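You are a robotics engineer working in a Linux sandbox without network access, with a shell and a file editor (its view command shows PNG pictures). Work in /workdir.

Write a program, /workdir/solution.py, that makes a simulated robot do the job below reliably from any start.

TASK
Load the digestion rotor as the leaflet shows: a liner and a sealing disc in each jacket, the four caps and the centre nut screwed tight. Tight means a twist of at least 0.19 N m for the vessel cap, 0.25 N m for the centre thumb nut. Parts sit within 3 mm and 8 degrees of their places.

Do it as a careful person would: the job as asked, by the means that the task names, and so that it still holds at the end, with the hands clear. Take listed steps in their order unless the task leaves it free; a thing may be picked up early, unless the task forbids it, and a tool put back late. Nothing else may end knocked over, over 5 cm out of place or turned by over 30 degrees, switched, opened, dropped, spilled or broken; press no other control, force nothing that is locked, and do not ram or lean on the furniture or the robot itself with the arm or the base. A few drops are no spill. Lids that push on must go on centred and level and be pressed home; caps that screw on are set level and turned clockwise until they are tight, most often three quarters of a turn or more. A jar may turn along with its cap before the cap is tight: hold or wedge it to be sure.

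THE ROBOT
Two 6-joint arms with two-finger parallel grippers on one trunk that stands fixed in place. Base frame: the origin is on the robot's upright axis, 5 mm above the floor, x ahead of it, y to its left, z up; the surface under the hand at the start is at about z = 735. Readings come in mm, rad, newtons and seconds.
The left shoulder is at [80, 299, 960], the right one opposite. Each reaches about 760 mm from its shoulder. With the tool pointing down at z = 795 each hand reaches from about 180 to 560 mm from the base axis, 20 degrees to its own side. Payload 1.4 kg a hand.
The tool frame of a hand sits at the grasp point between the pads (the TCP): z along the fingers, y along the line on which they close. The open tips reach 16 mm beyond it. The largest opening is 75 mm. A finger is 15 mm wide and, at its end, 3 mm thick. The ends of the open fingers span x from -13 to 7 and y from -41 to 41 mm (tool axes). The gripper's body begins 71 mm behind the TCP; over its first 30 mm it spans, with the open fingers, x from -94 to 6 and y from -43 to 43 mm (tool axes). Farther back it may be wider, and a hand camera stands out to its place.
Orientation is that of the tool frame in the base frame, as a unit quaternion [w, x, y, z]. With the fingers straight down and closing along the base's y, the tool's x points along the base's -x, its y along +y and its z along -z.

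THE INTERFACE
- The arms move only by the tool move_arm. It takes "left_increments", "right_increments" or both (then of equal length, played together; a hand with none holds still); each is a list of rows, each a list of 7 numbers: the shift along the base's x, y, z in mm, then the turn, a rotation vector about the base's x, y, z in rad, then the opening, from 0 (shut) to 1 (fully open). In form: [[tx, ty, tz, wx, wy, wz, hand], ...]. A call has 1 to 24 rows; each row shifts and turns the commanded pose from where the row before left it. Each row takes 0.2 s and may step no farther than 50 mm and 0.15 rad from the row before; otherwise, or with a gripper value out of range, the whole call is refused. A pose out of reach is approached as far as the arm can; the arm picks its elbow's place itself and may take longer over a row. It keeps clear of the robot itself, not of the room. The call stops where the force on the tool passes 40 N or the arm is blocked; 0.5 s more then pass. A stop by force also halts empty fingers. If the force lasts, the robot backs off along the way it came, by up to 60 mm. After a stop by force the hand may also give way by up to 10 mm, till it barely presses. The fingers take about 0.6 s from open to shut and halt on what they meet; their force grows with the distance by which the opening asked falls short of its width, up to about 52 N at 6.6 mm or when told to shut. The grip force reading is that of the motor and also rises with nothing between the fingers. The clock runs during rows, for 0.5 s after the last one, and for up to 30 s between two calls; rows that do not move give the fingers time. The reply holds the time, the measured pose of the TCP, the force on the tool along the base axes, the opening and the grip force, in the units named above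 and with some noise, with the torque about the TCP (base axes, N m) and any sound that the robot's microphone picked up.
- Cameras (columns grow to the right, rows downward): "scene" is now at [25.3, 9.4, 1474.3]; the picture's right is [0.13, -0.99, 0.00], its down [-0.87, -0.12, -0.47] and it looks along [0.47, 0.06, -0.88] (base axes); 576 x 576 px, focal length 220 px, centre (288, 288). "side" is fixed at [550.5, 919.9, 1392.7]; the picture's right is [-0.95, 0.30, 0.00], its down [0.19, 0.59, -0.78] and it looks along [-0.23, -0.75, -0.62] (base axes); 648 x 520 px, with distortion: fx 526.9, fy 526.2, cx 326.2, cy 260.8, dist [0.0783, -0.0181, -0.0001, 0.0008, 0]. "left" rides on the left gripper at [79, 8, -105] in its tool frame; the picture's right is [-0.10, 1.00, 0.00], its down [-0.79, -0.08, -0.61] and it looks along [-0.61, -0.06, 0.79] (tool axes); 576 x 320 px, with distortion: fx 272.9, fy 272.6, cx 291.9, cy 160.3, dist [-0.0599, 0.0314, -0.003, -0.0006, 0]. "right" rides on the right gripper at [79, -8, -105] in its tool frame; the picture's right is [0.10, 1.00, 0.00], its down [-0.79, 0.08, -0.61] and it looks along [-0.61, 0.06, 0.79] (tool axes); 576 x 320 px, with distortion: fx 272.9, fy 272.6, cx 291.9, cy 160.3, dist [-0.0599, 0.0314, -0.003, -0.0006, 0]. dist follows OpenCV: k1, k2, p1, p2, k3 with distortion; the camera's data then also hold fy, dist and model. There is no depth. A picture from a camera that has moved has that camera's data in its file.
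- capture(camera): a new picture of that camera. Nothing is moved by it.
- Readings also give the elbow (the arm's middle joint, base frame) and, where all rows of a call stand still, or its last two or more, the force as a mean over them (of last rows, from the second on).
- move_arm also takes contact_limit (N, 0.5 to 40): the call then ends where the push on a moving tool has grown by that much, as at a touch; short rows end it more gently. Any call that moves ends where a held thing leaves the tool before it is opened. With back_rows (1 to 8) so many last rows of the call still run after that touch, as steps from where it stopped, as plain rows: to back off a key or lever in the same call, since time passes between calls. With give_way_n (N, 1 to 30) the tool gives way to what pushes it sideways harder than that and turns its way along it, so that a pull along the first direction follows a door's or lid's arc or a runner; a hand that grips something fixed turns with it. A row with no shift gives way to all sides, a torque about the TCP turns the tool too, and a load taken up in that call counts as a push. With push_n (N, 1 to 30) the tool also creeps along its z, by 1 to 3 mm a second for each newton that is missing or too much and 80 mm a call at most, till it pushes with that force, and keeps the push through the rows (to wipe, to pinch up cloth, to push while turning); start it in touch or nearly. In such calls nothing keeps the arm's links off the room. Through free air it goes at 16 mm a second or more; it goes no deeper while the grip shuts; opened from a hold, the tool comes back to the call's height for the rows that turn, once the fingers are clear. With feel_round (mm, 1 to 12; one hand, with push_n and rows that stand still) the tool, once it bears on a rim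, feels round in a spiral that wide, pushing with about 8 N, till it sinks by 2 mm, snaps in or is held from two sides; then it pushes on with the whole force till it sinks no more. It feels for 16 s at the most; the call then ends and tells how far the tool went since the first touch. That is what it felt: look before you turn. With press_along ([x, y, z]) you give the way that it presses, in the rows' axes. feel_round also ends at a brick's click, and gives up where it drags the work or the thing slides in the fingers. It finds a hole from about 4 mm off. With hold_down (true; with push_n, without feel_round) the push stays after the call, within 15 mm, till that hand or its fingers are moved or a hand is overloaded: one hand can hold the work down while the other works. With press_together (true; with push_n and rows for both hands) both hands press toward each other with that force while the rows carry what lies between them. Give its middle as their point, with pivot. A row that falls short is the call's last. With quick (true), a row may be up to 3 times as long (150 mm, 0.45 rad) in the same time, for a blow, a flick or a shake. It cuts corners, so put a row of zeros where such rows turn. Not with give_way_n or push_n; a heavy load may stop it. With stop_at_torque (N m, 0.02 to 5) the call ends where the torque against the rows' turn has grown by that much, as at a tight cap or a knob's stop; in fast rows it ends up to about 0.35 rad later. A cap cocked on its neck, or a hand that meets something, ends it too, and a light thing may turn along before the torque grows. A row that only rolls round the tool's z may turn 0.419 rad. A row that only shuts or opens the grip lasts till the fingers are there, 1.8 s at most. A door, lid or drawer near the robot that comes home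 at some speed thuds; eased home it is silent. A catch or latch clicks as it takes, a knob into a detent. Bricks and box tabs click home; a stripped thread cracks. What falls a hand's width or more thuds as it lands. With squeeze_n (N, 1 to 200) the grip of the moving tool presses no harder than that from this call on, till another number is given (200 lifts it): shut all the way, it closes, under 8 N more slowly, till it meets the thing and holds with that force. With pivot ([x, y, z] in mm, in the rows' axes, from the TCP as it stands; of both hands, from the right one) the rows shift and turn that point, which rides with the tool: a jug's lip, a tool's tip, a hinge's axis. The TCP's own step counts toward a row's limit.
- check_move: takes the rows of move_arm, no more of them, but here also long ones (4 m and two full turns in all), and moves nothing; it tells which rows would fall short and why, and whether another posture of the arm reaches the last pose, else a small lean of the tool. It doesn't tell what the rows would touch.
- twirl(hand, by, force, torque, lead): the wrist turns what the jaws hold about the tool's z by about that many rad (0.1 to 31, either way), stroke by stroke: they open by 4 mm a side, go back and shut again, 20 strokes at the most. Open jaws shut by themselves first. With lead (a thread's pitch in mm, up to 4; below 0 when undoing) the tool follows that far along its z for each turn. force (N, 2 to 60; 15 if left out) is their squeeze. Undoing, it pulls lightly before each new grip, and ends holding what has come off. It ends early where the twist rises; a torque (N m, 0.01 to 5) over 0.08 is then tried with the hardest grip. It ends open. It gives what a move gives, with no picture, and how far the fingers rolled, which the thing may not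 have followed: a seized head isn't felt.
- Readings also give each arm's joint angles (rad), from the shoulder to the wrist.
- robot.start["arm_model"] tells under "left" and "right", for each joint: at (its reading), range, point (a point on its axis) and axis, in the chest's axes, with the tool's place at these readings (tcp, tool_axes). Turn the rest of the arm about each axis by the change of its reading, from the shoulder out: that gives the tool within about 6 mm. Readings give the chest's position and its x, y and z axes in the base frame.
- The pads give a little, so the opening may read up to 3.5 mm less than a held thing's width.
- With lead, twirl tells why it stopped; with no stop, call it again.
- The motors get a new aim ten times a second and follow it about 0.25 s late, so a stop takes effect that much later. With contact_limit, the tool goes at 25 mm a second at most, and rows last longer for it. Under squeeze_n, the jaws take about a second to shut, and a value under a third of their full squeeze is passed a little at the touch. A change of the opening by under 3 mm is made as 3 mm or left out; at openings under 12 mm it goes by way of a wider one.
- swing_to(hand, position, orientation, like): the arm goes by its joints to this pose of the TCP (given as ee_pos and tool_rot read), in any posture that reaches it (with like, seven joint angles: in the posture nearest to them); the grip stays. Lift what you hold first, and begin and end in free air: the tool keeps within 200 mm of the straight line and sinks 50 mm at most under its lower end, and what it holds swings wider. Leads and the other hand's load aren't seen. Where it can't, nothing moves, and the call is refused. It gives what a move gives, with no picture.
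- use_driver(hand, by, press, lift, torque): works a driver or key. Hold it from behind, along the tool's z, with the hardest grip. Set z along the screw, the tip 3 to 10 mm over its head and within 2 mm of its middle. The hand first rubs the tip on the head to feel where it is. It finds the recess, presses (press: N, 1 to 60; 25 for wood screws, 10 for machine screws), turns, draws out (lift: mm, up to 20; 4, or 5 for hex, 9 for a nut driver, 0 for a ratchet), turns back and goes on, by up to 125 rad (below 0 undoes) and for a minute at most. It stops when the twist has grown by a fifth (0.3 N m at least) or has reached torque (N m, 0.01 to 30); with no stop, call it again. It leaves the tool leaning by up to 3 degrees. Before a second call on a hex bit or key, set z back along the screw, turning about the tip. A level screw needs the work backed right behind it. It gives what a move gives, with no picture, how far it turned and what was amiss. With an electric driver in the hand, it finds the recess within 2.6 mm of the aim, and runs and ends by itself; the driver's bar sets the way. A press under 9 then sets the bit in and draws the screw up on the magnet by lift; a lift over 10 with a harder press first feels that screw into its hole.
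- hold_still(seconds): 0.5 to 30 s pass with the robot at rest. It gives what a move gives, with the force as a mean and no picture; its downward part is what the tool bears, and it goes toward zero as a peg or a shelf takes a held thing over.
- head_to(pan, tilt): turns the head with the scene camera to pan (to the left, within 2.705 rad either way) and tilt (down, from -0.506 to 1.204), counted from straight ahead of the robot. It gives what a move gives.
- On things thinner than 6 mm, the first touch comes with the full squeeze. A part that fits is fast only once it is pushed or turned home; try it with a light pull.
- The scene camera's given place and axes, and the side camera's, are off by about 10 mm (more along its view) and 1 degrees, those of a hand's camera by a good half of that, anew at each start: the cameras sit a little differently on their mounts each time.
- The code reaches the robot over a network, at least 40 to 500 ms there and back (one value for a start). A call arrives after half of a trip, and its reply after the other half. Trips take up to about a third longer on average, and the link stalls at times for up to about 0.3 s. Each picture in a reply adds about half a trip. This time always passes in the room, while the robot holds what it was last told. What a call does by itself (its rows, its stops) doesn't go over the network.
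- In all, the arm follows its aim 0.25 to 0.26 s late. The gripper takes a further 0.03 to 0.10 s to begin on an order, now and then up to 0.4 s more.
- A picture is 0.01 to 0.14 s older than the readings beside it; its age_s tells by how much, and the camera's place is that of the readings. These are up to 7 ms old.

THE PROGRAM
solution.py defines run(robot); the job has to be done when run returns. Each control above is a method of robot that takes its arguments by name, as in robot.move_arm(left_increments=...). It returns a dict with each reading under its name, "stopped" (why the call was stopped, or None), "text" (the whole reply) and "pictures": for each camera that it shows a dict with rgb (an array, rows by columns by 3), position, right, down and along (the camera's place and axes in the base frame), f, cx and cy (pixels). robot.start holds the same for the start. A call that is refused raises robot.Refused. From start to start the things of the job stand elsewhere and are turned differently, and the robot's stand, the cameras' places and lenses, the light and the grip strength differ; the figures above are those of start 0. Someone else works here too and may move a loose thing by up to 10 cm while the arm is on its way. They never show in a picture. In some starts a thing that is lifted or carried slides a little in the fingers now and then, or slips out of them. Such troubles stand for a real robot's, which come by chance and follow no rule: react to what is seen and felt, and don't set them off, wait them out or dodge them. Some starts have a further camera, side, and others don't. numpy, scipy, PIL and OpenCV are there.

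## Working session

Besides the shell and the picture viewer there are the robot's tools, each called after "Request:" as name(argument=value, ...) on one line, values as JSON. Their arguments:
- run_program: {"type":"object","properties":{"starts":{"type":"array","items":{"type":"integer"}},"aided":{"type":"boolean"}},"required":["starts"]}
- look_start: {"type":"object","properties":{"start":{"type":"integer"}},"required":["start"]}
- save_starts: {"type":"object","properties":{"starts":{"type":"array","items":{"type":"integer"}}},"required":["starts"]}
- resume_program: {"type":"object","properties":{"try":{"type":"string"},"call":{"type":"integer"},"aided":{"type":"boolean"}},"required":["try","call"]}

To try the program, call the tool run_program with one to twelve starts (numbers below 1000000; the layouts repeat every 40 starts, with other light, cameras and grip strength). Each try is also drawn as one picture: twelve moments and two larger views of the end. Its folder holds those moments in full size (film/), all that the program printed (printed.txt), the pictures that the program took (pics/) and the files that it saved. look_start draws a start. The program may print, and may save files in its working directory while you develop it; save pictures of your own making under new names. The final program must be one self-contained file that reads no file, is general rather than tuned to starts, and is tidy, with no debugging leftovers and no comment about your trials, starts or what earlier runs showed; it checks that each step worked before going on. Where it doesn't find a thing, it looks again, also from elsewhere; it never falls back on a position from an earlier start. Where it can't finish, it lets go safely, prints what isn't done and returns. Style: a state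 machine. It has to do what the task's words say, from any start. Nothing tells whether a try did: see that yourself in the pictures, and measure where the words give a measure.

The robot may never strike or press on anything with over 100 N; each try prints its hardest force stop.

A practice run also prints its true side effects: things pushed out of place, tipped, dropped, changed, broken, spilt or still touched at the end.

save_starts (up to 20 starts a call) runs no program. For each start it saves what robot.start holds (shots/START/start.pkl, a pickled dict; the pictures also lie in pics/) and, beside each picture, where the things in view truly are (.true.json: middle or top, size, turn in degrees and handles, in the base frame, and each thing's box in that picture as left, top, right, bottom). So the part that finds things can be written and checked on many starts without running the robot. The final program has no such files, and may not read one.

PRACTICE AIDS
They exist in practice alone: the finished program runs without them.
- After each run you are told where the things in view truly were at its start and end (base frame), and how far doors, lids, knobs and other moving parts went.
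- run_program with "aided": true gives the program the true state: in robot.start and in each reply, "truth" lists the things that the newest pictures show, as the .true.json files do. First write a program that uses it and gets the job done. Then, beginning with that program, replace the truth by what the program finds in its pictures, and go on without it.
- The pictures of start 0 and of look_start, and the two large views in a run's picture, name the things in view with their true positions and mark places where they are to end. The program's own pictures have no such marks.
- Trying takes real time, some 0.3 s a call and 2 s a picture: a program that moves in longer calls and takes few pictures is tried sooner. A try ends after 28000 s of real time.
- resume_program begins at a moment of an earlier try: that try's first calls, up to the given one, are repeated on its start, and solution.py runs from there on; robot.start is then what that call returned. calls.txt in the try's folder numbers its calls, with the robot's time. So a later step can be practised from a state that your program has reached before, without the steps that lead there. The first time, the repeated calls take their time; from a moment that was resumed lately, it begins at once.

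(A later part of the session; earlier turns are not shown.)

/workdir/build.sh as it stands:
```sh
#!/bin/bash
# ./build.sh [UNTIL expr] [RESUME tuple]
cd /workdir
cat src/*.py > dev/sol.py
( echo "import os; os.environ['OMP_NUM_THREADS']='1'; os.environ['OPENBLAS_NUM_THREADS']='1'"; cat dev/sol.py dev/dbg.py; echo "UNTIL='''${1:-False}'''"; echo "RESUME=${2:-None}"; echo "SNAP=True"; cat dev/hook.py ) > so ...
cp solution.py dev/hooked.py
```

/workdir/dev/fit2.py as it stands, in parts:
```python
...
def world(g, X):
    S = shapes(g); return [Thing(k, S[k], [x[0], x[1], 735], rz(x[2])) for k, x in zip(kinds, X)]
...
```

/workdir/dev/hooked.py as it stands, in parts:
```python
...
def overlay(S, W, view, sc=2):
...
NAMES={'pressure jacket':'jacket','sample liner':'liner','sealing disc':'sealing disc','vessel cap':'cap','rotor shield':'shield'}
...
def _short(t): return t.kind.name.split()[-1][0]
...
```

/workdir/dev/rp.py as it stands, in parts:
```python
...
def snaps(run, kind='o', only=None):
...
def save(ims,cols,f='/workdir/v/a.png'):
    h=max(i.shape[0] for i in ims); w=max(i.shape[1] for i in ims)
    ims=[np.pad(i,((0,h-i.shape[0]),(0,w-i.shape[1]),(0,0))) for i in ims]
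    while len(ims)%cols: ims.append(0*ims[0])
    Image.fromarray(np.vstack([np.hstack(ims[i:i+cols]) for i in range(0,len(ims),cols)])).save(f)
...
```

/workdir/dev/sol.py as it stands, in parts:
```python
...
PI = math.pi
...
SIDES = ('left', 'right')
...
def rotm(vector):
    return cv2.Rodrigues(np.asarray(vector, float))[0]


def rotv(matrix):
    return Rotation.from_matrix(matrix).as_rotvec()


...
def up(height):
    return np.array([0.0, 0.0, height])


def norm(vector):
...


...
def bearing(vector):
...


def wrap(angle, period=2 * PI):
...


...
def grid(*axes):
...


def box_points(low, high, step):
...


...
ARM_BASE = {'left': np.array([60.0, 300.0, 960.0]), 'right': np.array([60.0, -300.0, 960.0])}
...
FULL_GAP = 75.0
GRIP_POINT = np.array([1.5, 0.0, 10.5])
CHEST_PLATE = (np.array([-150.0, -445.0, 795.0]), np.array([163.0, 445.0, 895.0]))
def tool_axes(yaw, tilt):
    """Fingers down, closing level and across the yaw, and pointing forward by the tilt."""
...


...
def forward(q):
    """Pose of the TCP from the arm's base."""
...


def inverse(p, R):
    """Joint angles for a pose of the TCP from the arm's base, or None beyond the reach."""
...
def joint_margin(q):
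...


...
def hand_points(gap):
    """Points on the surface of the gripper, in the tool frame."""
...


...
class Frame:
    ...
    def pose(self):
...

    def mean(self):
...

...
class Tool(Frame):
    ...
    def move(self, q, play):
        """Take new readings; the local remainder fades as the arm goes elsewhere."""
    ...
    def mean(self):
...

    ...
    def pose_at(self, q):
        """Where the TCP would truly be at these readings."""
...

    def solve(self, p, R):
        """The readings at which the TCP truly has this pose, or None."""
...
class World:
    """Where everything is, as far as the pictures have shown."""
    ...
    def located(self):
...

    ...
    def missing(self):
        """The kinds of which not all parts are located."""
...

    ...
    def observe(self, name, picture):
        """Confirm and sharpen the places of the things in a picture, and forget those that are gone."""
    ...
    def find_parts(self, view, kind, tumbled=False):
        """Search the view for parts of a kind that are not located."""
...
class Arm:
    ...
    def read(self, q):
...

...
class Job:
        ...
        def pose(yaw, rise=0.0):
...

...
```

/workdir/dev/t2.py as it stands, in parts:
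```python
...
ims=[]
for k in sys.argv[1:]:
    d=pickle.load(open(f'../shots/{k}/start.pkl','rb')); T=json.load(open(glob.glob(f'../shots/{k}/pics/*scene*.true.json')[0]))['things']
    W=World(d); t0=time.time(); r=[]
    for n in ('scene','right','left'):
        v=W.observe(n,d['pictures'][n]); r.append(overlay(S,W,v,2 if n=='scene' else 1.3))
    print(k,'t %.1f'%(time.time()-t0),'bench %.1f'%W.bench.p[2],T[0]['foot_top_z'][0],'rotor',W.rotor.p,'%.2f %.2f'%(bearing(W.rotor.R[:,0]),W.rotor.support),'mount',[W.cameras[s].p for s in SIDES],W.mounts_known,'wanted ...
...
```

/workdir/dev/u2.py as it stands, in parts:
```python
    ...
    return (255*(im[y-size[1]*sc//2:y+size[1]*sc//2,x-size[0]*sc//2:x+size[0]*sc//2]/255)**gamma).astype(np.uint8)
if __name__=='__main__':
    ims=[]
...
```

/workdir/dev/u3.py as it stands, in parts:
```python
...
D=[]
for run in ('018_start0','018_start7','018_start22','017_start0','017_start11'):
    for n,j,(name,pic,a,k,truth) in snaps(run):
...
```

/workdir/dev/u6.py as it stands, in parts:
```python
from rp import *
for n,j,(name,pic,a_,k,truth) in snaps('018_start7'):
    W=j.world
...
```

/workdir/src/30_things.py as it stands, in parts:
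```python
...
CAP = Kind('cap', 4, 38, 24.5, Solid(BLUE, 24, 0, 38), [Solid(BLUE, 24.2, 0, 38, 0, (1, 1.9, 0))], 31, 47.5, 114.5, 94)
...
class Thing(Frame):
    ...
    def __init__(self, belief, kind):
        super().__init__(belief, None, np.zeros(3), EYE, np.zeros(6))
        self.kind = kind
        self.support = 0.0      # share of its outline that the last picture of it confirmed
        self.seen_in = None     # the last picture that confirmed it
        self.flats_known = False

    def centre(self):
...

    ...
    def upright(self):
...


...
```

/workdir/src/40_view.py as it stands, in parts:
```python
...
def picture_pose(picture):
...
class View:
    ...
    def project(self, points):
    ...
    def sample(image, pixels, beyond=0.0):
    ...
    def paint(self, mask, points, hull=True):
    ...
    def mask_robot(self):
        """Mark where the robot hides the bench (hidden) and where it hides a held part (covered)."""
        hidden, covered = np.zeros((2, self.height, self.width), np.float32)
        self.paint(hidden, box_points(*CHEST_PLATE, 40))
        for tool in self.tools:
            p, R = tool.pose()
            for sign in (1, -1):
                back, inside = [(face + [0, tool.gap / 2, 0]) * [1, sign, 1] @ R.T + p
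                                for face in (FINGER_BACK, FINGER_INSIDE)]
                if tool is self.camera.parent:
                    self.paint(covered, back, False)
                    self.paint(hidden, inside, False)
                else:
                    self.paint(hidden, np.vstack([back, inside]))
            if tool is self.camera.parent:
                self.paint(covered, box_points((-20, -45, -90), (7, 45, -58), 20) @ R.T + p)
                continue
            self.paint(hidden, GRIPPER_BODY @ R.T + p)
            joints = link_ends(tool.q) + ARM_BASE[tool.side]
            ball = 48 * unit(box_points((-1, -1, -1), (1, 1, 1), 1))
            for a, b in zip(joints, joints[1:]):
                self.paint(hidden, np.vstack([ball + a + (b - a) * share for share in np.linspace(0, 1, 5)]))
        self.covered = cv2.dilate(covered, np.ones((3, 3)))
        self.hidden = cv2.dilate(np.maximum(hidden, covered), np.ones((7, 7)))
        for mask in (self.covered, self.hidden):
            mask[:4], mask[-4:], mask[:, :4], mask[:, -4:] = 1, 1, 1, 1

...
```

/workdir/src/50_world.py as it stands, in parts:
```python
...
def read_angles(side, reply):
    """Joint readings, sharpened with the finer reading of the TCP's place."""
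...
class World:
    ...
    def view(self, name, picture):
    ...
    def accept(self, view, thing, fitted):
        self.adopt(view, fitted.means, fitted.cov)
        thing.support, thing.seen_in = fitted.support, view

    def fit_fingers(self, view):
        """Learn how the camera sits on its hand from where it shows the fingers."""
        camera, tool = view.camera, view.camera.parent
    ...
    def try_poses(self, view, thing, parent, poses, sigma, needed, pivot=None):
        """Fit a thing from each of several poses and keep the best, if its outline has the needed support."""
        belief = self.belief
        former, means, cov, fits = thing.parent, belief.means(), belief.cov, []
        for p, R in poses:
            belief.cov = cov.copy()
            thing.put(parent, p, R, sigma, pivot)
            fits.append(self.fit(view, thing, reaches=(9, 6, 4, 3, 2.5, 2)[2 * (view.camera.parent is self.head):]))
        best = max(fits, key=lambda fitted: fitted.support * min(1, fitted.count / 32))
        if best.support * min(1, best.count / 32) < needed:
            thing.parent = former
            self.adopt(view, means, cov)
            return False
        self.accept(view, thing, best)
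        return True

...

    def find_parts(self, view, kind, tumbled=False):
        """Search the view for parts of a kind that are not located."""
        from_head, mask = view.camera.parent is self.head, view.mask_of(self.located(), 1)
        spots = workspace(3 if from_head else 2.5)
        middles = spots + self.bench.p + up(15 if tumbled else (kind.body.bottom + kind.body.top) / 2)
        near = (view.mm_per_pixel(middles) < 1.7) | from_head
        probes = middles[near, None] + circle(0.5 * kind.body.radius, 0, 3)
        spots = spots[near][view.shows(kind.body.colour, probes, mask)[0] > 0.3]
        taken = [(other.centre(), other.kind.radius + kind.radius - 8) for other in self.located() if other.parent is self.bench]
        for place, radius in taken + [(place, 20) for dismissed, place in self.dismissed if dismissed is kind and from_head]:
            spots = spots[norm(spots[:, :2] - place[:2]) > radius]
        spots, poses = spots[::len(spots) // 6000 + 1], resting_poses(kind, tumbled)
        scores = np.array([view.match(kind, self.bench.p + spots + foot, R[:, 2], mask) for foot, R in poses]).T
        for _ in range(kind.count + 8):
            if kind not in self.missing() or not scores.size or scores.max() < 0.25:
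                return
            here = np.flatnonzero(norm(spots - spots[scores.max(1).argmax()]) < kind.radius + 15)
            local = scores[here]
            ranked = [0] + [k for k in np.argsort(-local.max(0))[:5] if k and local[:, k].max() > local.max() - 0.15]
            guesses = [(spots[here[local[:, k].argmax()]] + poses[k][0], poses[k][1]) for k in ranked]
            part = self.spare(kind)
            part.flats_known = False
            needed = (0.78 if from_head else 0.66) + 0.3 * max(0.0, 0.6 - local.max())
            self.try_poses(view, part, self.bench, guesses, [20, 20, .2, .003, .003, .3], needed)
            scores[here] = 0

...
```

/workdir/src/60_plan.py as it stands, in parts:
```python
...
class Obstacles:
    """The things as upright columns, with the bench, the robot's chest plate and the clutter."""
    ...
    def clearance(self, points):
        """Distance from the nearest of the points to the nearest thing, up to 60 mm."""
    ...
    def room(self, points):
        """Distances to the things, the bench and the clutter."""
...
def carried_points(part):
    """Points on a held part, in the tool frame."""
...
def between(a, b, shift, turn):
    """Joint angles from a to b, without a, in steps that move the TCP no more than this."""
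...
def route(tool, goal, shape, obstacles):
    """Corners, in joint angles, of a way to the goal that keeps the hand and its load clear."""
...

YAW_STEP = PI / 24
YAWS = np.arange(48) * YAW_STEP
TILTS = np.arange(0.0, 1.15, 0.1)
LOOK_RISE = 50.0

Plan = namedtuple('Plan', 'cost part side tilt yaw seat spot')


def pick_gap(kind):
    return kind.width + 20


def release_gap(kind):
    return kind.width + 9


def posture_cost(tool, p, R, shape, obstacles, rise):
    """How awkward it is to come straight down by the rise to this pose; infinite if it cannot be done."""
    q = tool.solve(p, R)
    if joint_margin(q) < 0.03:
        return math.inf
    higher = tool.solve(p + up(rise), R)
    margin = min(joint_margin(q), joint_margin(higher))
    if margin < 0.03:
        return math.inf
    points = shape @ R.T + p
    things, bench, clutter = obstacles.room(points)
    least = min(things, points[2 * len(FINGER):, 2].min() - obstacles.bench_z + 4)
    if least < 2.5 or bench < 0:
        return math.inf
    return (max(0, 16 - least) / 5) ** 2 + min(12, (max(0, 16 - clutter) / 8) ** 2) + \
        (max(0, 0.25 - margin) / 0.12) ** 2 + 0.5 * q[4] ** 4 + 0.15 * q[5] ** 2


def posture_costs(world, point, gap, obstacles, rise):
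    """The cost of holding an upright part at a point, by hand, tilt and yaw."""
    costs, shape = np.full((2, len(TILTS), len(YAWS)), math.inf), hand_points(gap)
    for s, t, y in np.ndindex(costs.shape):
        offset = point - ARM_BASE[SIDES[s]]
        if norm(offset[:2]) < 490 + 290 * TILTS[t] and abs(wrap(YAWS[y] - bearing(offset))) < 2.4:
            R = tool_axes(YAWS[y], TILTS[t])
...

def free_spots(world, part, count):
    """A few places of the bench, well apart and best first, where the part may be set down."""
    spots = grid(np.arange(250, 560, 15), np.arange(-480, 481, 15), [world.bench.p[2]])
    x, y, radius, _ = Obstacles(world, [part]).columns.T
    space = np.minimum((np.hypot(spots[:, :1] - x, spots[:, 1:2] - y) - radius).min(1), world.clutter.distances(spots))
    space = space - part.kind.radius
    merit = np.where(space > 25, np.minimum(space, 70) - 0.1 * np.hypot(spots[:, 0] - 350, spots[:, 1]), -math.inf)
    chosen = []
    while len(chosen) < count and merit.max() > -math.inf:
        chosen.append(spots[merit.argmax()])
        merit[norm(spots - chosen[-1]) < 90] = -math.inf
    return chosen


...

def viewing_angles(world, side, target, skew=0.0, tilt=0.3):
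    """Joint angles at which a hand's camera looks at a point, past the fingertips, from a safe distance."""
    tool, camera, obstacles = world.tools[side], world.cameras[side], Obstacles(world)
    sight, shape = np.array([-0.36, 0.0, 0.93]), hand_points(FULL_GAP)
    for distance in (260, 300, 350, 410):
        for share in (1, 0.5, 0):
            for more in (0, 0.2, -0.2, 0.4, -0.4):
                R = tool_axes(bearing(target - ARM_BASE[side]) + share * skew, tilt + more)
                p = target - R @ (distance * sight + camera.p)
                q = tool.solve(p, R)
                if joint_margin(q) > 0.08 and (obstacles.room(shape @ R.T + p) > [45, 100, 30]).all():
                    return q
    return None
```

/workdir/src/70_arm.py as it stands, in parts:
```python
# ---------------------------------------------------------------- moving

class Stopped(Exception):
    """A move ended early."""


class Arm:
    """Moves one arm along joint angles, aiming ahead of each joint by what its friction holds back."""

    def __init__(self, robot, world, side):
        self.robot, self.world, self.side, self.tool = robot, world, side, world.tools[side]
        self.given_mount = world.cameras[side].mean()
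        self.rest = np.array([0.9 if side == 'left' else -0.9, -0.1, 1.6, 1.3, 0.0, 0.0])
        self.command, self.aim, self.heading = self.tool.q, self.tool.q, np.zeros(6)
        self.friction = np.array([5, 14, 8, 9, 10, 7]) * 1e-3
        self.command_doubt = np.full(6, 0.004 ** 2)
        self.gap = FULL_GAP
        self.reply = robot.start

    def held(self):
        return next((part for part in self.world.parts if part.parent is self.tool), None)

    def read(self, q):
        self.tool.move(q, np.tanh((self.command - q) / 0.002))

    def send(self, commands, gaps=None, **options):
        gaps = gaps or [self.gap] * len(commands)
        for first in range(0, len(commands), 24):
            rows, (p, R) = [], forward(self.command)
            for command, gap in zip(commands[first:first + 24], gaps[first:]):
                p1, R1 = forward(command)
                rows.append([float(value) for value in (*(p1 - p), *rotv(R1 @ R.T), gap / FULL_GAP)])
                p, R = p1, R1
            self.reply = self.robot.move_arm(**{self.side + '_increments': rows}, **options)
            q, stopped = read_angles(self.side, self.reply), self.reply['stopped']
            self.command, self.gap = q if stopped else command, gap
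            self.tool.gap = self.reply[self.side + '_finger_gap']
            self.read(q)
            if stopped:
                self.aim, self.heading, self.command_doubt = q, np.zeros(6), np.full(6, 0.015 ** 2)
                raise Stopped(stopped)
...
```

```bash
cd /workdir/dev; python3 - <<'E'
import pickle
d=pickle.load(open('/workdir/runs/013_start3/log.pkl','rb'))
for x in d: print({k:(v if k in('tag','cam','side','q') else type(v)) for k,v in x.items()})
E
grep -n "013" t2.py | head; cat > u7.py <<'E'
from rp import *
import time
L=pickle.load(open('lay.pkl','rb'))
def report(k,W,tag):
    T=L[k%40]['T']; E=[]; out=[]
    for p in W.located()[1:]:
        c=[np.array(t['centre'])-p.centre() for t in T if NAMES.get(t['name'])==p.kind.name]
        if c and norm(min(c,key=norm))<70: E.append(min(c,key=norm))
    e=np.median(E,0)
    for p in W.located()[1:]:
        c=[norm(np.array(t['centre'])-p.centre()-e) for t in T if NAMES.get(t['name'])==p.kind.name]
        bad=c and min(c)>30 and p.kind is not CAP
        if p.support<.85 or bad: out.append('%s%d%s'%(S._short(p),100*p.support,'FALSE%s'%p.p[:2].round() if bad else ''))
    for t in T:
        c=[norm(np.array(t['centre'])-p.centre()-e) for p in W.located() if NAMES.get(t['name'])==p.kind.name]
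        if not c or min(c)>30: out.append('lost:%s%s'%(t['name'].split()[-1],t['centre'][:2]))
    print(tag,k,'r%.2f'%W.rotor.support,'missing',[x.name for x in W.missing()],*out)
if __name__=='__main__':
  for k in range(40):
    d=pickle.load(open(f'../shots/{k}/start.pkl','rb')); W=World(d); t0=time.time()
    v=W.observe('scene',d['pictures']['scene'])
    for kind in W.missing(): W.find_parts(v,kind)
    for kind in W.missing(): W.find_parts(v,kind,True)
    report(k,W,'start %.1fs'%(time.time()-t0))
E
python3 u7.py
```

```text
{'tag': 'scene', 'cam': 'scene', 'side': 'left', 'pic': <class 'dict'>, 'q': array([ 0.89711784, -0.10626048,  1.6039882 ,  1.30021954,  0.01627666,
        0.0019806 ]), 'cq': <class 'numpy.ndarray'>, 'gap': <class 'float'>, 'truth': <class 'list'>, 'pose': <class 'tuple'>, 'tool': <class 'tuple'>, 'other': <class 'NoneType'>}
{'tag': 'scene', 'cam': 'scene', 'side': 'left', 'pic': <class 'dict'>, 'q': array([ 0.89711784, -0.10626048,  1.6039882 ,  1.30021954,  0.01627666,
        0.0019806 ]), 'cq': <class 'numpy.ndarray'>, 'gap': <class 'float'>, 'truth': <class 'list'>, 'pose': <class 'tuple'>, 'tool': <class 'tuple'>, 'other': <class 'NoneType'>}
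{'tag': 'scene', 'cam': 'scene', 'side': 'left', 'pic': <class 'dict'>, 'q': array([ 0.89711784, -0.10626048,  1.6039882 ,  1.30021954,  0.01627666,
        0.0019806 ]), 'cq': <class 'numpy.ndarray'>, 'gap': <class 'float'>, 'truth': <class 'list'>, 'pose': <class 'tuple'>, 'tool': <class 'tuple'>, 'other': <class 'NoneType'>}
start 1.6s 0 r0.87 missing ['shield', 'jacket', 'cap', 'sealing disc'] lost:disc[207.0, -15.0] lost:jacket[598.0, 395.0] lost:disc[605.0, 32.0] lost:shield[426.0, -161.0] lost:cap[584.0, -360.0]
start 1.1s 1 r0.96 missing ['cap', 'sealing disc'] lost:disc[227.0, -207.0] lost:cap[559.0, -471.0]
start 1.6s 2 r0.93 missing ['shield', 'cap'] l81 n79 lost:shield[566.0, -275.0] lost:cap[600.0, -470.0] lost:cap[400.0, -425.0]
start 1.7s 3 r0.85 missing [] j78FALSE[685. 302.] l92FALSE[ 222. -144.] n83 lost:jacket[383.0, 478.0] lost:liner[378.0, 593.0]
start 1.4s 4 r0.90 missing ['shield', 'cap', 'sealing disc'] n79 lost:disc[385.0, -189.0] lost:shield[513.0, -255.0] lost:cap[539.0, -409.0] lost:cap[300.0, -162.0] lost:cap[428.0, -457.0]
start 1.2s 5 r0.92 missing ['cap'] n79 lost:cap[495.0, -382.0]
start 1.3s 6 r0.00 missing ['shield', 'cap', 'sealing disc'] j83FALSE[798. 303.] j92FALSE[617. 126.] lost:disc[311.0, -37.0] lost:jacket[605.0, 125.0] lost:jacket[491.0, 328.0] lost:shield[535.0, -362.0] lost:cap[367.0, -312.0] lost:cap[357.0, -560.0] lost:cap[627.0, -88.0]
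start 1.8s 7 r0.93 missing ['jacket', 'cap', 'liner'] l86FALSE[667.  43.] lost:jacket[576.0, 156.0] lost:liner[555.0, 356.0] lost:liner[408.0, 149.0]
start 0.9s 8 r0.81 missing ['shield', 'cap'] lost:shield[744.0, -241.0] lost:cap[560.0, -341.0] lost:cap[541.0, -552.0]
start 2.1s 9 r0.90 missing ['jacket', 'cap', 'sealing disc', 'liner'] l79FALSE[736.  71.] n84 lost:liner[427.0, 164.0] lost:liner[593.0, 450.0] lost:liner[578.0, 152.0] lost:disc[195.0, -20.0] lost:jacket[583.0, 358.0] lost:liner[338.0, 185.0] lost:cap[474.0, -408.0]
start 2.2s 10 r0.78 missing ['jacket', 'liner'] l78FALSE[213. 419.] l97FALSE[213. 400.] lost:jacket[581.0, 488.0] lost:liner[633.0, 302.0] lost:jacket[501.0, 395.0] lost:liner[620.0, 180.0] lost:liner[430.0, 289.0] lost:liner[442.0, 463.0]
start 0.9s 11 r0.90 missing ['cap'] lost:cap[541.0, -523.0]
start 1.9s 12 r0.94 missing ['jacket', 'cap', 'liner'] lost:liner[435.0, 294.0] lost:jacket[337.0, 241.0] lost:jacket[435.0, 602.0] lost:liner[592.0, 287.0] lost:cap[402.0, -165.0] lost:cap[474.0, -426.0] lost:cap[592.0, -230.0]
start 2.2s 13 r0.94 missing ['jacket'] j83 l86FALSE[ 203. -203.] l81FALSE[ 211. -263.] lost:liner[356.0, 620.0] lost:liner[572.0, 352.0] lost:jacket[509.0, 562.0]
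start 2.1s 14 r0.92 missing ['shield', 'jacket', 'cap', 'sealing disc', 'centre nut'] j83 l81FALSE[632. 180.] l93FALSE[667. 190.] lost:liner[508.0, 561.0] lost:disc[227.0, 200.0] lost:jacket[189.0, 465.0] lost:disc[222.0, 285.0] lost:liner[521.0, 476.0] lost:disc[563.0, 263.0] lost:shield[465.0, -51.0] lost:cap[482.0, -213.0] lost:cap[708.0, -129.0] lost:cap[348.0, -130.0]
start 1.6s 15 r0.87 missing ['jacket'] l86FALSE[ 575. -509.] l100FALSE[ 210. -160.] lost:jacket[415.0, 484.0] lost:liner[524.0, 536.0] lost:liner[335.0, 563.0] lost:jacket[636.0, 397.0]
start 0.9s 16 r0.91 missing ['shield', 'cap'] lost:shield[536.0, -354.0] lost:cap[406.0, -555.0]
start 2.2s 17 r0.80 missing ['shield', 'jacket', 'cap', 'sealing disc', 'liner'] j83 l100FALSE[796. 331.] lost:liner[503.0, 506.0] lost:liner[542.0, 399.0] lost:jacket[379.0, 600.0] lost:jacket[278.0, 625.0] lost:liner[274.0, 402.0] lost:disc[181.0, 271.0] lost:shield[484.0, -79.0] lost:cap[334.0, -103.0] lost:cap[380.0, -368.0] lost:cap[497.0, -242.0]
start 1.9s 18 r0.88 missing ['shield', 'jacket', 'cap', 'sealing disc', 'liner'] lost:jacket[459.0, 264.0] lost:liner[291.0, 494.0] lost:liner[627.0, -4.0] lost:jacket[563.0, 582.0] lost:liner[373.0, 510.0] lost:disc[457.0, 320.0] lost:jacket[436.0, 499.0] lost:shield[471.0, -87.0] lost:cap[411.0, -388.0]
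start 2.0s 19 r0.80 missing ['jacket'] l79FALSE[720. 262.] l87FALSE[839. 275.] l100FALSE[795. 270.] l93FALSE[648. 257.] lost:liner[590.0, 396.0] lost:liner[410.0, 508.0] lost:liner[527.0, 577.0] lost:jacket[449.0, 588.0] lost:liner[370.0, 402.0]
start 1.6s 20 r0.89 missing ['shield', 'cap', 'centre nut'] lost:shield[470.0, -213.0] lost:cap[606.0, -165.0]
start 1.8s 21 r0.92 missing ['jacket', 'cap', 'sealing disc'] l78FALSE[ 259. -619.] l93FALSE[ 292. -619.] l86FALSE[779. 468.] lost:disc[183.0, -153.0] lost:jacket[534.0, 404.0] lost:liner[372.0, 146.0] lost:jacket[268.0, 141.0] lost:liner[563.0, 28.0] lost:liner[289.0, 421.0] lost:cap[562.0, -350.0]
start 0.8s 22 r0.94 missing []
start 1.5s 23 r0.90 missing ['shield', 'cap'] n83 lost:shield[502.0, -57.0] lost:cap[537.0, -213.0] lost:cap[609.0, -289.0] lost:cap[661.0, -53.0]
start 2.9s 24 r0.00 missing ['jacket', 'cap', 'sealing disc', 'liner', 'centre nut'] lost:liner[572.0, 424.0] lost:disc[592.0, 84.0] lost:liner[417.0, 354.0] lost:jacket[428.0, 181.0] lost:liner[580.0, -10.0] lost:disc[211.0, -254.0] lost:cap[417.0, -465.0] lost:cap[652.0, -90.0]
start 1.8s 25 r0.89 missing ['shield', 'cap', 'centre nut'] lost:shield[507.0, -160.0] lost:cap[349.0, -130.0] lost:cap[684.0, -143.0]
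start 0.9s 26 r0.90 missing ['shield', 'jacket', 'cap'] l82 lost:jacket[579.0, 539.0] lost:jacket[615.0, 401.0] lost:shield[482.0, -97.0] lost:cap[300.0, -127.0] lost:cap[686.0, -18.0]
start 2.0s 27 r0.90 missing ['shield', 'jacket', 'cap', 'sealing disc'] l81FALSE[622.  58.] l81FALSE[622.  58.] lost:liner[414.0, 302.0] lost:jacket[365.0, 204.0] lost:jacket[202.0, 247.0] lost:jacket[348.0, 292.0] lost:liner[567.0, 197.0] lost:disc[217.0, -179.0] lost:shield[615.0, -183.0] lost:cap[551.0, -353.0]
start 2.0s 28 r0.94 missing ['jacket', 'cap', 'sealing disc', 'liner'] lost:liner[519.0, 469.0] lost:jacket[649.0, 136.0] lost:disc[496.0, 202.0] lost:jacket[630.0, 3.0] lost:liner[661.0, 345.0] lost:cap[550.0, -434.0]
start 2.6s 29 r0.89 missing ['jacket', 'cap', 'sealing disc', 'liner', 'centre nut'] lost:liner[521.0, 485.0] lost:disc[369.0, 201.0] lost:liner[260.0, 191.0] lost:jacket[325.0, 499.0] lost:cap[481.0, -414.0] lost:cap[586.0, -445.0]
start 2.3s 30 r0.95 missing ['jacket'] l81FALSE[ 798. -390.] l84FALSE[ 762. -311.] lost:liner[414.0, 378.0] lost:jacket[345.0, 616.0] lost:liner[435.0, 311.0] lost:jacket[410.0, 464.0]
start 2.4s 31 r0.89 missing ['jacket', 'liner'] lost:jacket[340.0, 593.0] lost:liner[376.0, 436.0] lost:jacket[559.0, 433.0] lost:liner[534.0, 547.0]
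start 1.7s 32 r0.98 missing ['shield', 'jacket', 'cap', 'sealing disc'] l86FALSE[208. 398.] l94FALSE[237. 454.] lost:jacket[450.0, 390.0] lost:liner[552.0, 361.0] lost:disc[378.0, 267.0] lost:jacket[661.0, 208.0] lost:liner[441.0, 130.0] lost:disc[595.0, -112.0] lost:shield[515.0, -311.0] lost:cap[396.0, -524.0] lost:cap[508.0, -460.0] lost:cap[199.0, -224.0]
start 2.0s 33 r0.94 missing ['shield', 'cap', 'sealing disc', 'centre nut'] lost:disc[652.0, -84.0] lost:shield[522.0, -216.0] lost:cap[656.0, -220.0] lost:cap[363.0, -186.0]
start 1.1s 34 r0.94 missing ['shield', 'cap'] lost:shield[524.0, -561.0] lost:cap[456.0, -357.0] lost:cap[240.0, -532.0]
start 1.0s 35 r0.90 missing ['shield', 'cap', 'sealing disc'] lost:disc[622.0, -208.0] lost:shield[619.0, -359.0] lost:cap[487.0, -642.0] lost:cap[523.0, -524.0] lost:cap[349.0, -647.0]
start 2.2s 36 r0.86 missing ['shield', 'jacket', 'cap'] l92FALSE[214. 151.] l78FALSE[208. 180.] lost:jacket[263.0, 627.0] lost:liner[596.0, 463.0] lost:jacket[355.0, 520.0] lost:liner[564.0, 718.0] lost:shield[543.0, 6.0] lost:cap[769.0, -43.0] lost:cap[314.0, 116.0] lost:cap[371.0, 19.0]
start 2.2s 37 r0.95 missing ['jacket', 'cap', 'sealing disc', 'liner'] l89FALSE[830. 432.] lost:jacket[314.0, 115.0] lost:liner[567.0, 393.0] lost:jacket[288.0, 21.0] lost:liner[602.0, 256.0] lost:disc[197.0, -190.0] lost:cap[393.0, -388.0] lost:cap[560.0, -223.0]
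start 1.9s 38 r0.84 missing ['shield', 'cap', 'sealing disc'] n81 lost:disc[384.0, 0.0] lost:shield[560.0, 5.0] lost:cap[605.0, -149.0] lost:cap[737.0, -186.0]
start 1.0s 39 r0.86 missing ['shield', 'cap'] lost:shield[503.0, -362.0] lost:cap[491.0, -501.0]
```

```bash
cd /workdir/dev; cat > u8.py <<'E'
from u7 import *
ims=[]
for f in sorted(glob.glob('../runs/013_start*')):
    k=int(f.split('start')[1]); d=pickle.load(open(f'../shots/{k}/start.pkl','rb')); W=World(d); log=pickle.load(open(f+'/log.pkl','rb'))
    for s,t in W.tools.items(): t.move(np.array([0.9 if s=='left' else -0.9,-.1,1.6,1.3,0,0]),np.zeros(6))
    v=W.observe('scene',log[0]['pic'])
    for kind in W.missing(): W.find_parts(v,kind)
    report(k,W,'013')
    if W.missing(): ims.append(overlay(S,W,v,2)[330:750,150:1000])
for run in ('018_start0','018_start7','018_start22','018_start4','017_start11'):
    k=int(run.split('start')[1]); d=pickle.load(open(f'../shots/{k}/start.pkl','rb')); W=World(d)
    for s,t in W.tools.items(): t.move(np.array([0.9 if s=='left' else -0.9,-.1,1.6,1.3,0,0]),np.zeros(6))
    for n,j,(name,pic,a_,kw,truth) in snaps(run,only=[3]):
        v=W.observe('scene',pic)
        for kind in W.missing(): W.find_parts(v,kind)
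        report(k,W,run)
        if W.missing(): ims.append(overlay(S,W,v,2)[330:750,150:1000])
save(ims[:8],2)
E
python3 u8.py
```

```text
013 11 r0.91 missing []
013 14 r0.93 missing ['jacket', 'sealing disc'] lost:disc[227.0, 200.0] lost:jacket[189.0, 465.0] lost:disc[222.0, 285.0]Traceback (most recent call last):
  File "/workdir/dev/u8.py", line 9, in <module>
    if W.missing(): ims.append(overlay(S,W,v,2)[330:750,150:1000])
                               ~~~~~~~^^^^^^^^^
  File "/workdir/dev/hooked.py", line 1763, in overlay
    outs=[S.Outline.of_thing(view,t,[u for u in scene if not u.missed or u is t]) for t in scene if (t.centre()-view.eye)@view.axes[:,2]>20]
                                                             ^^^^^^^^
AttributeError: 'Thing' object has no attribute 'missed'
```

```bash
cd /workdir/dev; sed -i 's/\[u for u in scene if not u.missed or u is t\]/scene/; s/'"'"'!'"'"' if o.frame.missed else/'"'"'!'"'"' if o.frame.seen_in is not view else/' dbg.py; ../build.sh; python3 u8.py
```

```text
013 11 r0.91 missing []
013 14 r0.93 missing ['jacket', 'sealing disc'] lost:disc[227.0, 200.0] lost:jacket[189.0, 465.0] lost:disc[222.0, 285.0]
013 17 r0.85 missing ['sealing disc'] l78FALSE[552. 540.] lost:liner[205.0, 430.0] lost:disc[181.0, 271.0]
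013 22 r0.95 missing []
013 24 r0.96 missing ['sealing disc'] j83 lost:disc[211.0, -254.0]
013 27 r0.90 missing ['jacket', 'sealing disc'] lost:jacket[202.0, 247.0] lost:disc[217.0, -179.0]
013 3 r0.83 missing [] l81
013 33 r0.95 missing []
013 36 r0.86 missing []
013 39 r0.90 missing []
013 5 r0.95 missing []
013 8 r0.81 missing [] j82
018_start0 0 r0.86 missing ['sealing disc'] lost:disc[207.0, -15.0]
018_start7 7 r0.94 missing []
018_start22 22 r0.95 missing []
018_start4 4 r0.91 missing ['centre nut']
017_start11 11 r0.91 missing []
```

View /workdir/v/a.png

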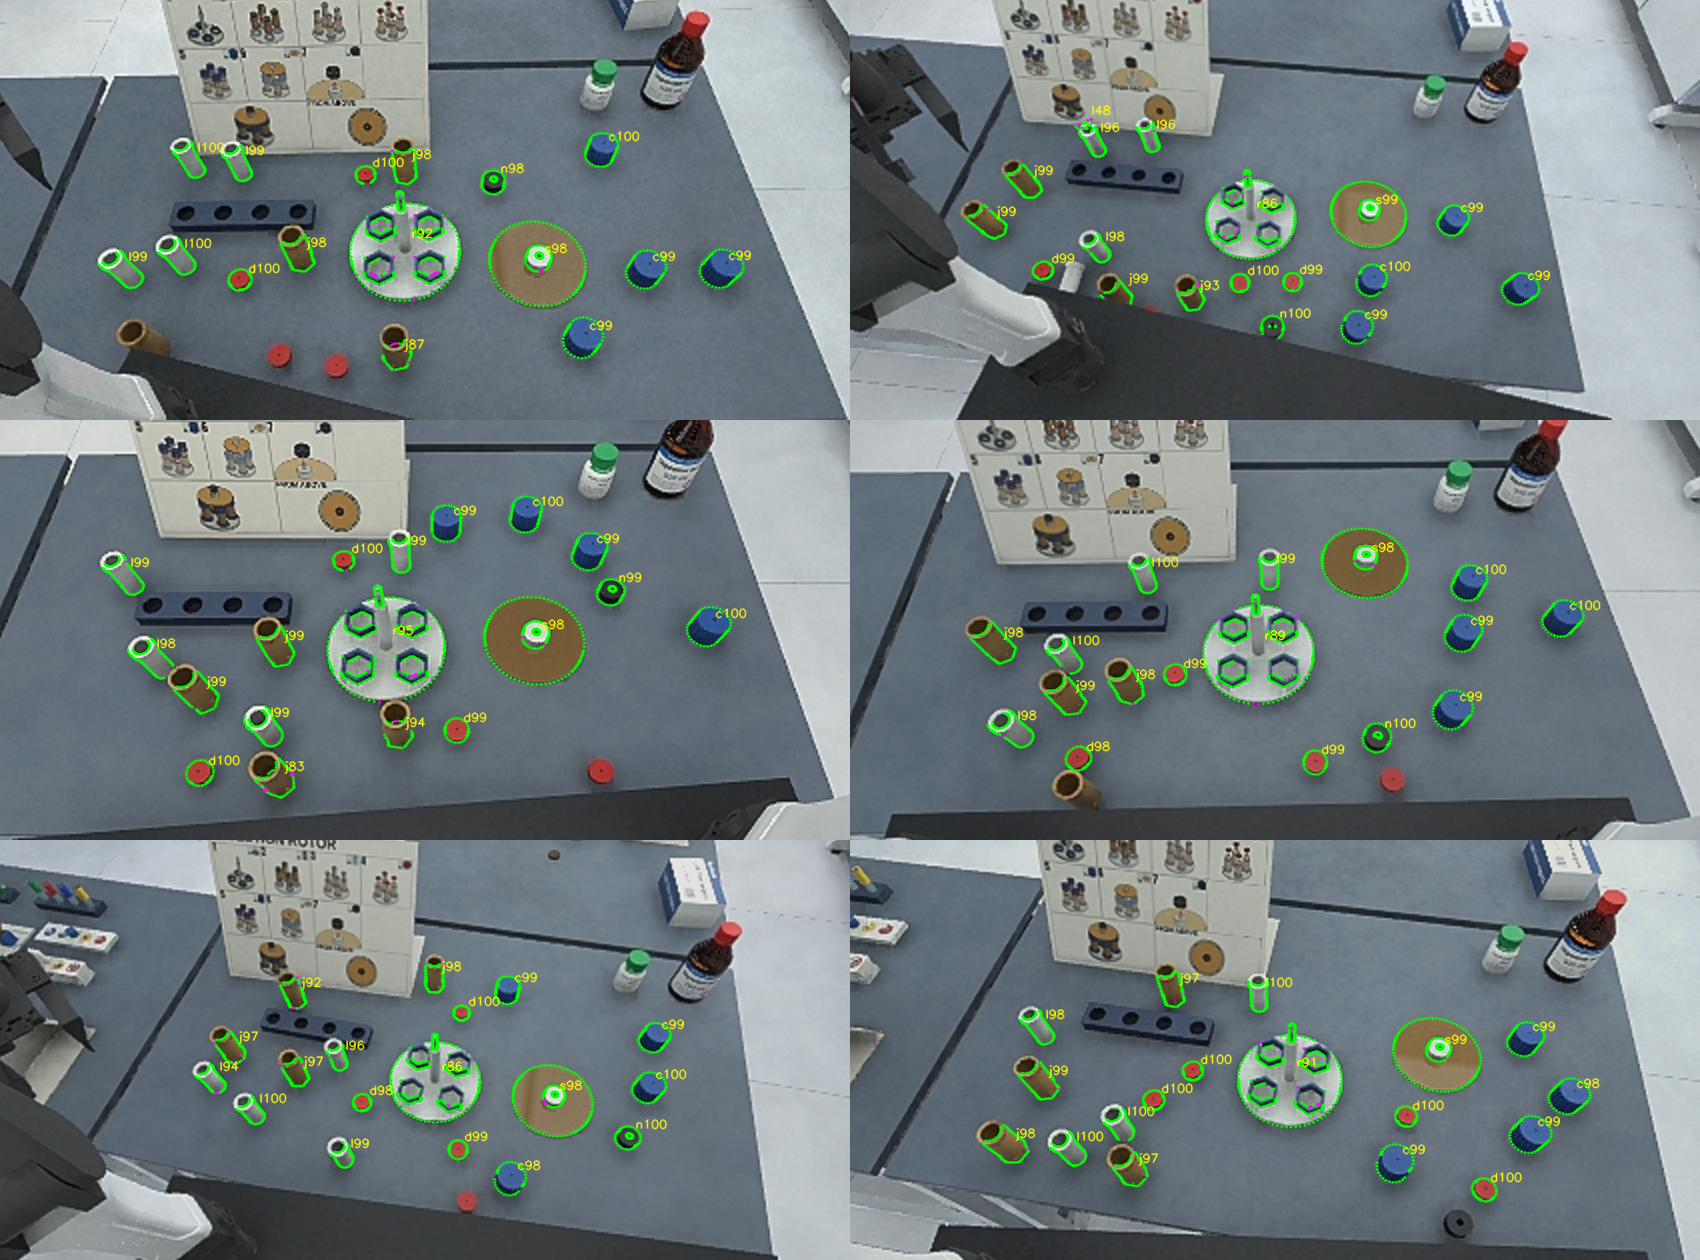

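```bash
cd /workdir; python3 - <<'E'
s=open('src/40_view.py').read()
s=s.replace('''        self.paint(hidden, box_points(*CHEST_PLATE, 40))
''','''        self.paint(hidden, box_points(*CHEST_PLATE, 40) + [10, 0, 0])
        dark = cv2.blur(self.raw[..., 1], (3, 3)) < 0.7 * np.median(self.raw[..., 1])
        hidden = cv2.morphologyEx(hidden * dark, cv2.MORPH_OPEN, np.ones((17, 17)))
''')
open('src/40_view.py','w').write(s)
s=open('src/50_world.py').read()
s=s.replace("fitted.count / 32","fitted.count / 22").replace("best.count / 32","best.count / 22")
open('src/50_world.py','w').write(s)
E
./build.sh; cd dev; python3 u8.py; python3 - <<'E'
from rp import *
for k in range(0,40,2):
    d=pickle.load(open(f'../shots/{k}/start.pkl','rb')); W=World(d); v=W.view('scene',d['pictures']['scene'])
    px=v.project(np.array([(100,y,890.) for y in range(-150,150,20)])); print(int(np.median(v.raw[...,1])),int(np.median(v.sample(v.raw,px)[:,1])),end=' | ')
E
```

```text
013 11 r0.91 missing ['liner'] lost:liner[577.0, 403.0]
013 14 r0.93 missing ['jacket'] lost:jacket[189.0, 465.0]
013 17 r0.85 missing ['sealing disc', 'liner'] lost:liner[205.0, 430.0] lost:disc[181.0, 271.0]
013 22 r0.95 missing []
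013 24 r0.96 missing [] j83
013 27 r0.90 missing ['jacket'] lost:jacket[202.0, 247.0]
013 3 r0.83 missing [] l81
013 33 r0.95 missing []
013 36 r0.86 missing [] l79
013 39 r0.90 missing []
013 5 r0.95 missing []
013 8 r0.81 missing [] j82
018_start0 0 r0.86 missing ['sealing disc'] lost:disc[207.0, -15.0]
018_start7 7 r0.94 missing []
018_start22 22 r0.95 missing []
018_start4 4 r0.91 missing ['centre nut']
017_start11 11 r0.91 missing []
170 64 | 147 58 | 154 63 | 182 64 | 133 56 | 156 65 | 147 52 | 133 55 | 152 62 | 143 69 | 179 68 | 118 58 | 139 60 | 161 58 | 130 55 | 179 65 | 163 64 | 138 71 | 128 52 | 157 55 | 
```

```bash
cd /workdir; python3 - <<'E'
s=open('src/50_world.py').read()
s=s.replace("needed = (0.78 if from_head else 0.66) + 0.3 * max(0.0, 0.6 - local.max())","needed = 0.68 + 0.3 * max(0.0, 0.6 - local.max())")
s=s.replace('''        thing.support, thing.seen_in = fitted.support, view
''','''        thing.support, thing.seen_in = fitted.support, view
        close = view.camera.parent is not self.head and fitted.count > 30
        thing.certain |= fitted.support > (0.68 if close else 0.9 if thing.upright() else 1)
''')
s=s.replace("            part.flats_known = False\n","            part.flats_known = part.certain = False\n")
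s=s.replace('''    def find_parts(self, view, kind, tumbled=False):
        """Search the view for parts of a kind that are not located."""
''','''    def find_missing(self, view):
        for tumbled in (False, True):
            for kind in self.missing():
                self.find_parts(view, kind, tumbled)

    def find_parts(self, view, kind, tumbled):
        """Search the view for parts of a kind that are not located."""
''')
open('src/50_world.py','w').write(s)
s=open('src/30_things.py').read()
s=s.replace("        self.flats_known = False\n","        self.certain = False    # seen too well to be something else\n        self.flats_known = False\n")
open('src/30_things.py','w').write(s)

s=open('src/60_plan.py').read()
a=s.index("YAW_STEP = ")
s=s[:a]+'''YAW_STEP = PI / 24
YAWS = np.arange(48) * YAW_STEP
TILTS = np.arange(0.0, 1.15, 0.1)
HOVER = 42.0
SIGHT_LINE = np.linspace([79, 0, -105], [12, 0, 5], 10)

# The hand, tilt and yaw to take a part by, its seat or else a spot on the bench, and by how much it is tipped on the way.
Plan = namedtuple('Plan', 'cost part side tilt yaw seat spot tip', defaults=(None, None, 0.0))


def pick_gap(kind):
    return kind.width + 20


def release_gap(kind):
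    return kind.width + 10


def grip_place(part):
    """The point of a part that is to come between the fingertips."""
    (p, R), kind = part.pose(), part.kind
    return p + R[:, 2] * (kind.grip if R[2, 2] > -0.7 else max(kind.body.bottom + 2, kind.height / 2))


def posture_cost(tool, p, R, shape, obstacles, rise):
    """How awkward it is to come straight down by the rise to this pose; infinite if it cannot be done."""
    q = tool.solve(p, R)
    if joint_margin(q) < 0.03:
        return math.inf
    margin = min(joint_margin(q), joint_margin(tool.solve(p + up(rise), R)))
    if margin < 0.03:
        return math.inf
    points = shape @ R.T + p
    things, bench, clutter = obstacles.room(points)
    least = min(things, points[shape[:, 2] < -30, 2].min() - obstacles.bench_z)
    if least < 2.5 or bench < -1:
        return math.inf
    blind = obstacles.clearance(SIGHT_LINE @ R.T + p) < 6
    return (max(0, 16 - least) / 5) ** 2 + min(12, (max(0, 16 - clutter) / 8) ** 2) + 2 * blind + \\
        (max(0, 0.25 - margin) / 0.12) ** 2 + 0.5 * q[4] ** 4 + 0.15 * q[5] ** 2


def posture_costs(world, point, gap, obstacles, rise, tilts=TILTS, yaws=YAWS):
    """The cost of having a point between the fingertips, by hand, tilt and yaw."""
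    costs, shape = np.full((2, len(tilts), len(yaws)), math.inf), hand_points(gap)
    for s, t, y in np.ndindex(costs.shape):
        offset = point - ARM_BASE[SIDES[s]]
        if norm(offset[:2]) < 560 + 290 * abs(tilts[t]) and abs(wrap(yaws[y] - bearing(offset))) < 2.6:
            R = tool_axes(yaws[y], tilts[t])
            costs[s, t, y] = posture_cost(world.tools[SIDES[s]], point - R @ GRIP_POINT, R, shape, obstacles, rise)
    return costs


def best_pair(taking, putting, turn=None):
    """Cheapest hand, tilt and yaw to take a part by; turn is what it must be turned by, up to sixths of a turn."""
    if turn is None:
        later = putting.min(2, keepdims=True)
    else:
        first, sixth = math.floor(turn / YAW_STEP), len(YAWS) // 6
        putting = np.maximum(putting, np.roll(putting, -1, 2))
        later = np.min([np.roll(putting, -first - sixth * k, 2) for k in range(6)], 0)
    total = taking + later + 4 * (TILTS[:, None] - 0.4) ** 2
    s, t, y = np.unravel_index(total.argmin(), total.shape)
    return total.min(), SIDES[s], TILTS[t], YAWS[y]


'''+s[s.index("def free_spots("):s.index("def viewing_angles(")]+'''def viewing_angles(world, sides, target, skew):
    """A hand and its joint angles to look at a point, past the fingertips, from a safe distance."""
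    obstacles, sight, shape = Obstacles(world), np.array([-0.36, 0.0, 0.93]), hand_points(FULL_GAP)
    choices = grid(range(len(sides)), np.arange(-4, 5) * 0.4, np.arange(-2, 4) * 0.2 + 0.1, (270, 320, 380))
    costs = abs(choices - [0, skew, 0.3, 270]) @ [0.7, 1, 1.5, 0.006]
    for index, turn, tilt, distance in choices[np.argsort(costs)]:
        side = sides[int(index)]
        R = tool_axes(bearing(target - ARM_BASE[side]) + turn, tilt)
        p = target - R @ (distance * sight + world.cameras[side].p)
        q = world.tools[side].solve(p, R)
        if joint_margin(q) > 0.08 and (obstacles.room(shape @ R.T + p) > [45, 120, 30]).all() and \\
                obstacles.clearance(target - np.linspace(110, distance, 8)[:, None] * (R @ sight)) > 0:
            return side, q
    return None, None


'''
open('src/60_plan.py','w').write(s)

open('src/70_arm.py','w').write('''# ---------------------------------------------------------------- moving

class Stopped(Exception):
    """A move ended early."""


class Arm:
    """Moves one arm along joint angles, aiming ahead of each joint by what its friction holds back."""

    def __init__(self, robot, world, side):
        self.robot, self.world, self.side, self.tool = robot, world, side, world.tools[side]
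        self.given_mount = world.cameras[side].mean()
        self.rest = np.array([0.9 if side == 'left' else -0.9, -0.1, 1.6, 1.3, 0.0, 0.0])
        self.command, self.aim = self.tool.q, self.tool.q
        self.friction = np.array([4, 13, 7, 7, 8, 5.5]) * 1e-3
        self.command_doubt = np.full(6, 0.005 ** 2)
        self.gap = FULL_GAP
        self.reply = robot.start

    def held(self):
        return next((part for part in self.world.parts if part.parent is self.tool), None)

    def read(self, q):
        self.tool.move(q, np.tanh((self.command - q) / 0.002))

    def send(self, commands, **options):
        """Aim the motors at joint angles, a row each, with further rows wherever a step is too long."""
        pace = 3 if options.get('quick') else 1
        commands = [q for a, b in zip([self.command] + commands, commands) for q in between(a, b, 46 * pace, 0.14 * pace)]
        for first in range(0, len(commands), 24):
            batch = [self.command] + commands[first:first + 24]
            poses = [forward(q) for q in batch]
            rows = [[float(value) for value in (*(p1 - p0), *rotv(R1 @ R0.T), self.gap / FULL_GAP)]
                    for (p0, R0), (p1, R1) in zip(poses, poses[1:])]
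            self.reply = self.robot.move_arm(**{self.side + '_increments': rows}, **options)
            q, stopped = read_angles(self.side, self.reply), self.reply['stopped']
            self.command, self.tool.gap = q if stopped else batch[-1], self.reply[self.side + '_finger_gap']
            self.read(q)
            if stopped:
                self.aim, self.command_doubt = q, np.full(6, 0.012 ** 2)
                raise Stopped(stopped)

    def follow(self, path, free=True, **options):
        """Go through the joint angles. In free air, learn from where the joints come to rest."""
        path = np.array(path)
        self.aim = path[-1]
        path = np.where(abs(path - self.tool.q).max(0) < 0.002, self.tool.q, path)
        commands, heading, last = [], np.zeros(6), self.tool.q
        for q in path:
            moved = abs(q - last) > 0.0015
            heading, last = np.where(moved, np.sign(q - last), heading), np.where(moved, q, last)
            commands.append(q + self.friction * heading)
        speed = abs(np.diff([self.tool.q, *path], axis=0)[-2:]).max(0)
        self.send(commands, **options)
        if free:
            error = np.clip(self.aim - self.tool.q, -0.025, 0.025) * abs(heading)
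            noise = 0.003 ** 2 + (0.08 * speed) ** 2
            doubt = self.command_doubt + 0.0005 ** 2
            self.friction = np.clip(self.friction + 0.0008 ** 2 / (doubt + noise) * error * heading, 0.001, 0.03)
            self.command = self.command - doubt / (doubt + noise) * error
            self.command_doubt = np.where(heading, doubt * noise / (doubt + noise), doubt)

    def travel(self, goal):
        """Go to joint angles through free air."""
        held = self.held()
        shape = hand_points(max(self.gap, self.tool.gap))[::2]
        shape = np.vstack([shape, carried_points(held)]) if held else shape
        path = [self.tool.q]
        for corner in route(self.tool, goal, shape, Obstacles(self.world)):
            path += between(path[-1], corner, 34, 0.11)
        self.follow(path[1:-1] + [(path[-2] + 3 * goal) / 4, goal])

    def reach(self, p, R):
        goal = self.tool.solve(p, R)
        if joint_margin(goal) <= 0:
            raise Stopped('the pose is out of reach')
        self.travel(goal)

    def glide(self, *legs, free=True):
        """Go along straight lines; each leg is a place, its axes and the length of a row."""
        path, (p0, R0) = [], self.tool.pose_at(self.aim)
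        for p, R, step in legs:
            turn = rotv(R @ R0.T)
            count = max(1, math.ceil(max(norm(p - p0), 150 * norm(turn)) / step))
            path += [self.tool.solve(p0 + (p - p0) * k / count, rotm(turn * k / count) @ R0) for k in range(1, count + 1)]
            p0, R0 = p, R
        path = [q for q in path if joint_margin(q) > 0]
        if path:
            self.follow(self.allow_for_play(path), free)

    def allow_for_play(self, path):
        """The readings at which the joints, coming from where they are, are truly on the path."""
        slack = self.tool.errors[2]
        ahead = np.array(path) - self.tool.q - slack * self.tool.play
        return path - slack * np.where(abs(ahead) > 0.002, np.sign(ahead), self.tool.play)

    def rise(self, height, step=12.0):
        p, R = self.tool.pose()
        self.aim = self.tool.q + self.tool.errors[2] * self.tool.play
        self.glide((p + up(min(height, 10)), R, 5), (p + up(height), R, step))

    def off_by(self, p, R, point):
        """How far a point of the tool frame is from where this pose would put it; height counts for less."""
        at, axes = self.tool.pose()
        return norm((at + axes @ point - p - R @ point) * [1, 1, 0.5])

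    def settle(self, p, R, point, tolerance):
        for _ in range(2):
            if self.off_by(p, R, point) > tolerance:
                self.glide((p, R, 5))

    def grip(self, gap):
        """Move the fingers, with the motors aimed where the joints are."""
        self.gap = gap
        self.send([self.tool.q])

    def park(self):
        if abs(self.tool.q - self.rest).max() > 0.1:
            self.travel(self.rest)

    def look(self):
        picture = self.robot.capture(camera=self.side)['pictures'][self.side]
        eye, axes = picture_pose(picture)
        R = axes @ self.given_mount[1].T
        q = inverse(eye - R @ self.given_mount[0] - ARM_BASE[self.side], R)
        if q is not None and abs(q - self.tool.q).max() < 0.05:
            self.read(q)
        return self.world.observe(self.side, picture)


''')
E
```

```text
(no output)
```

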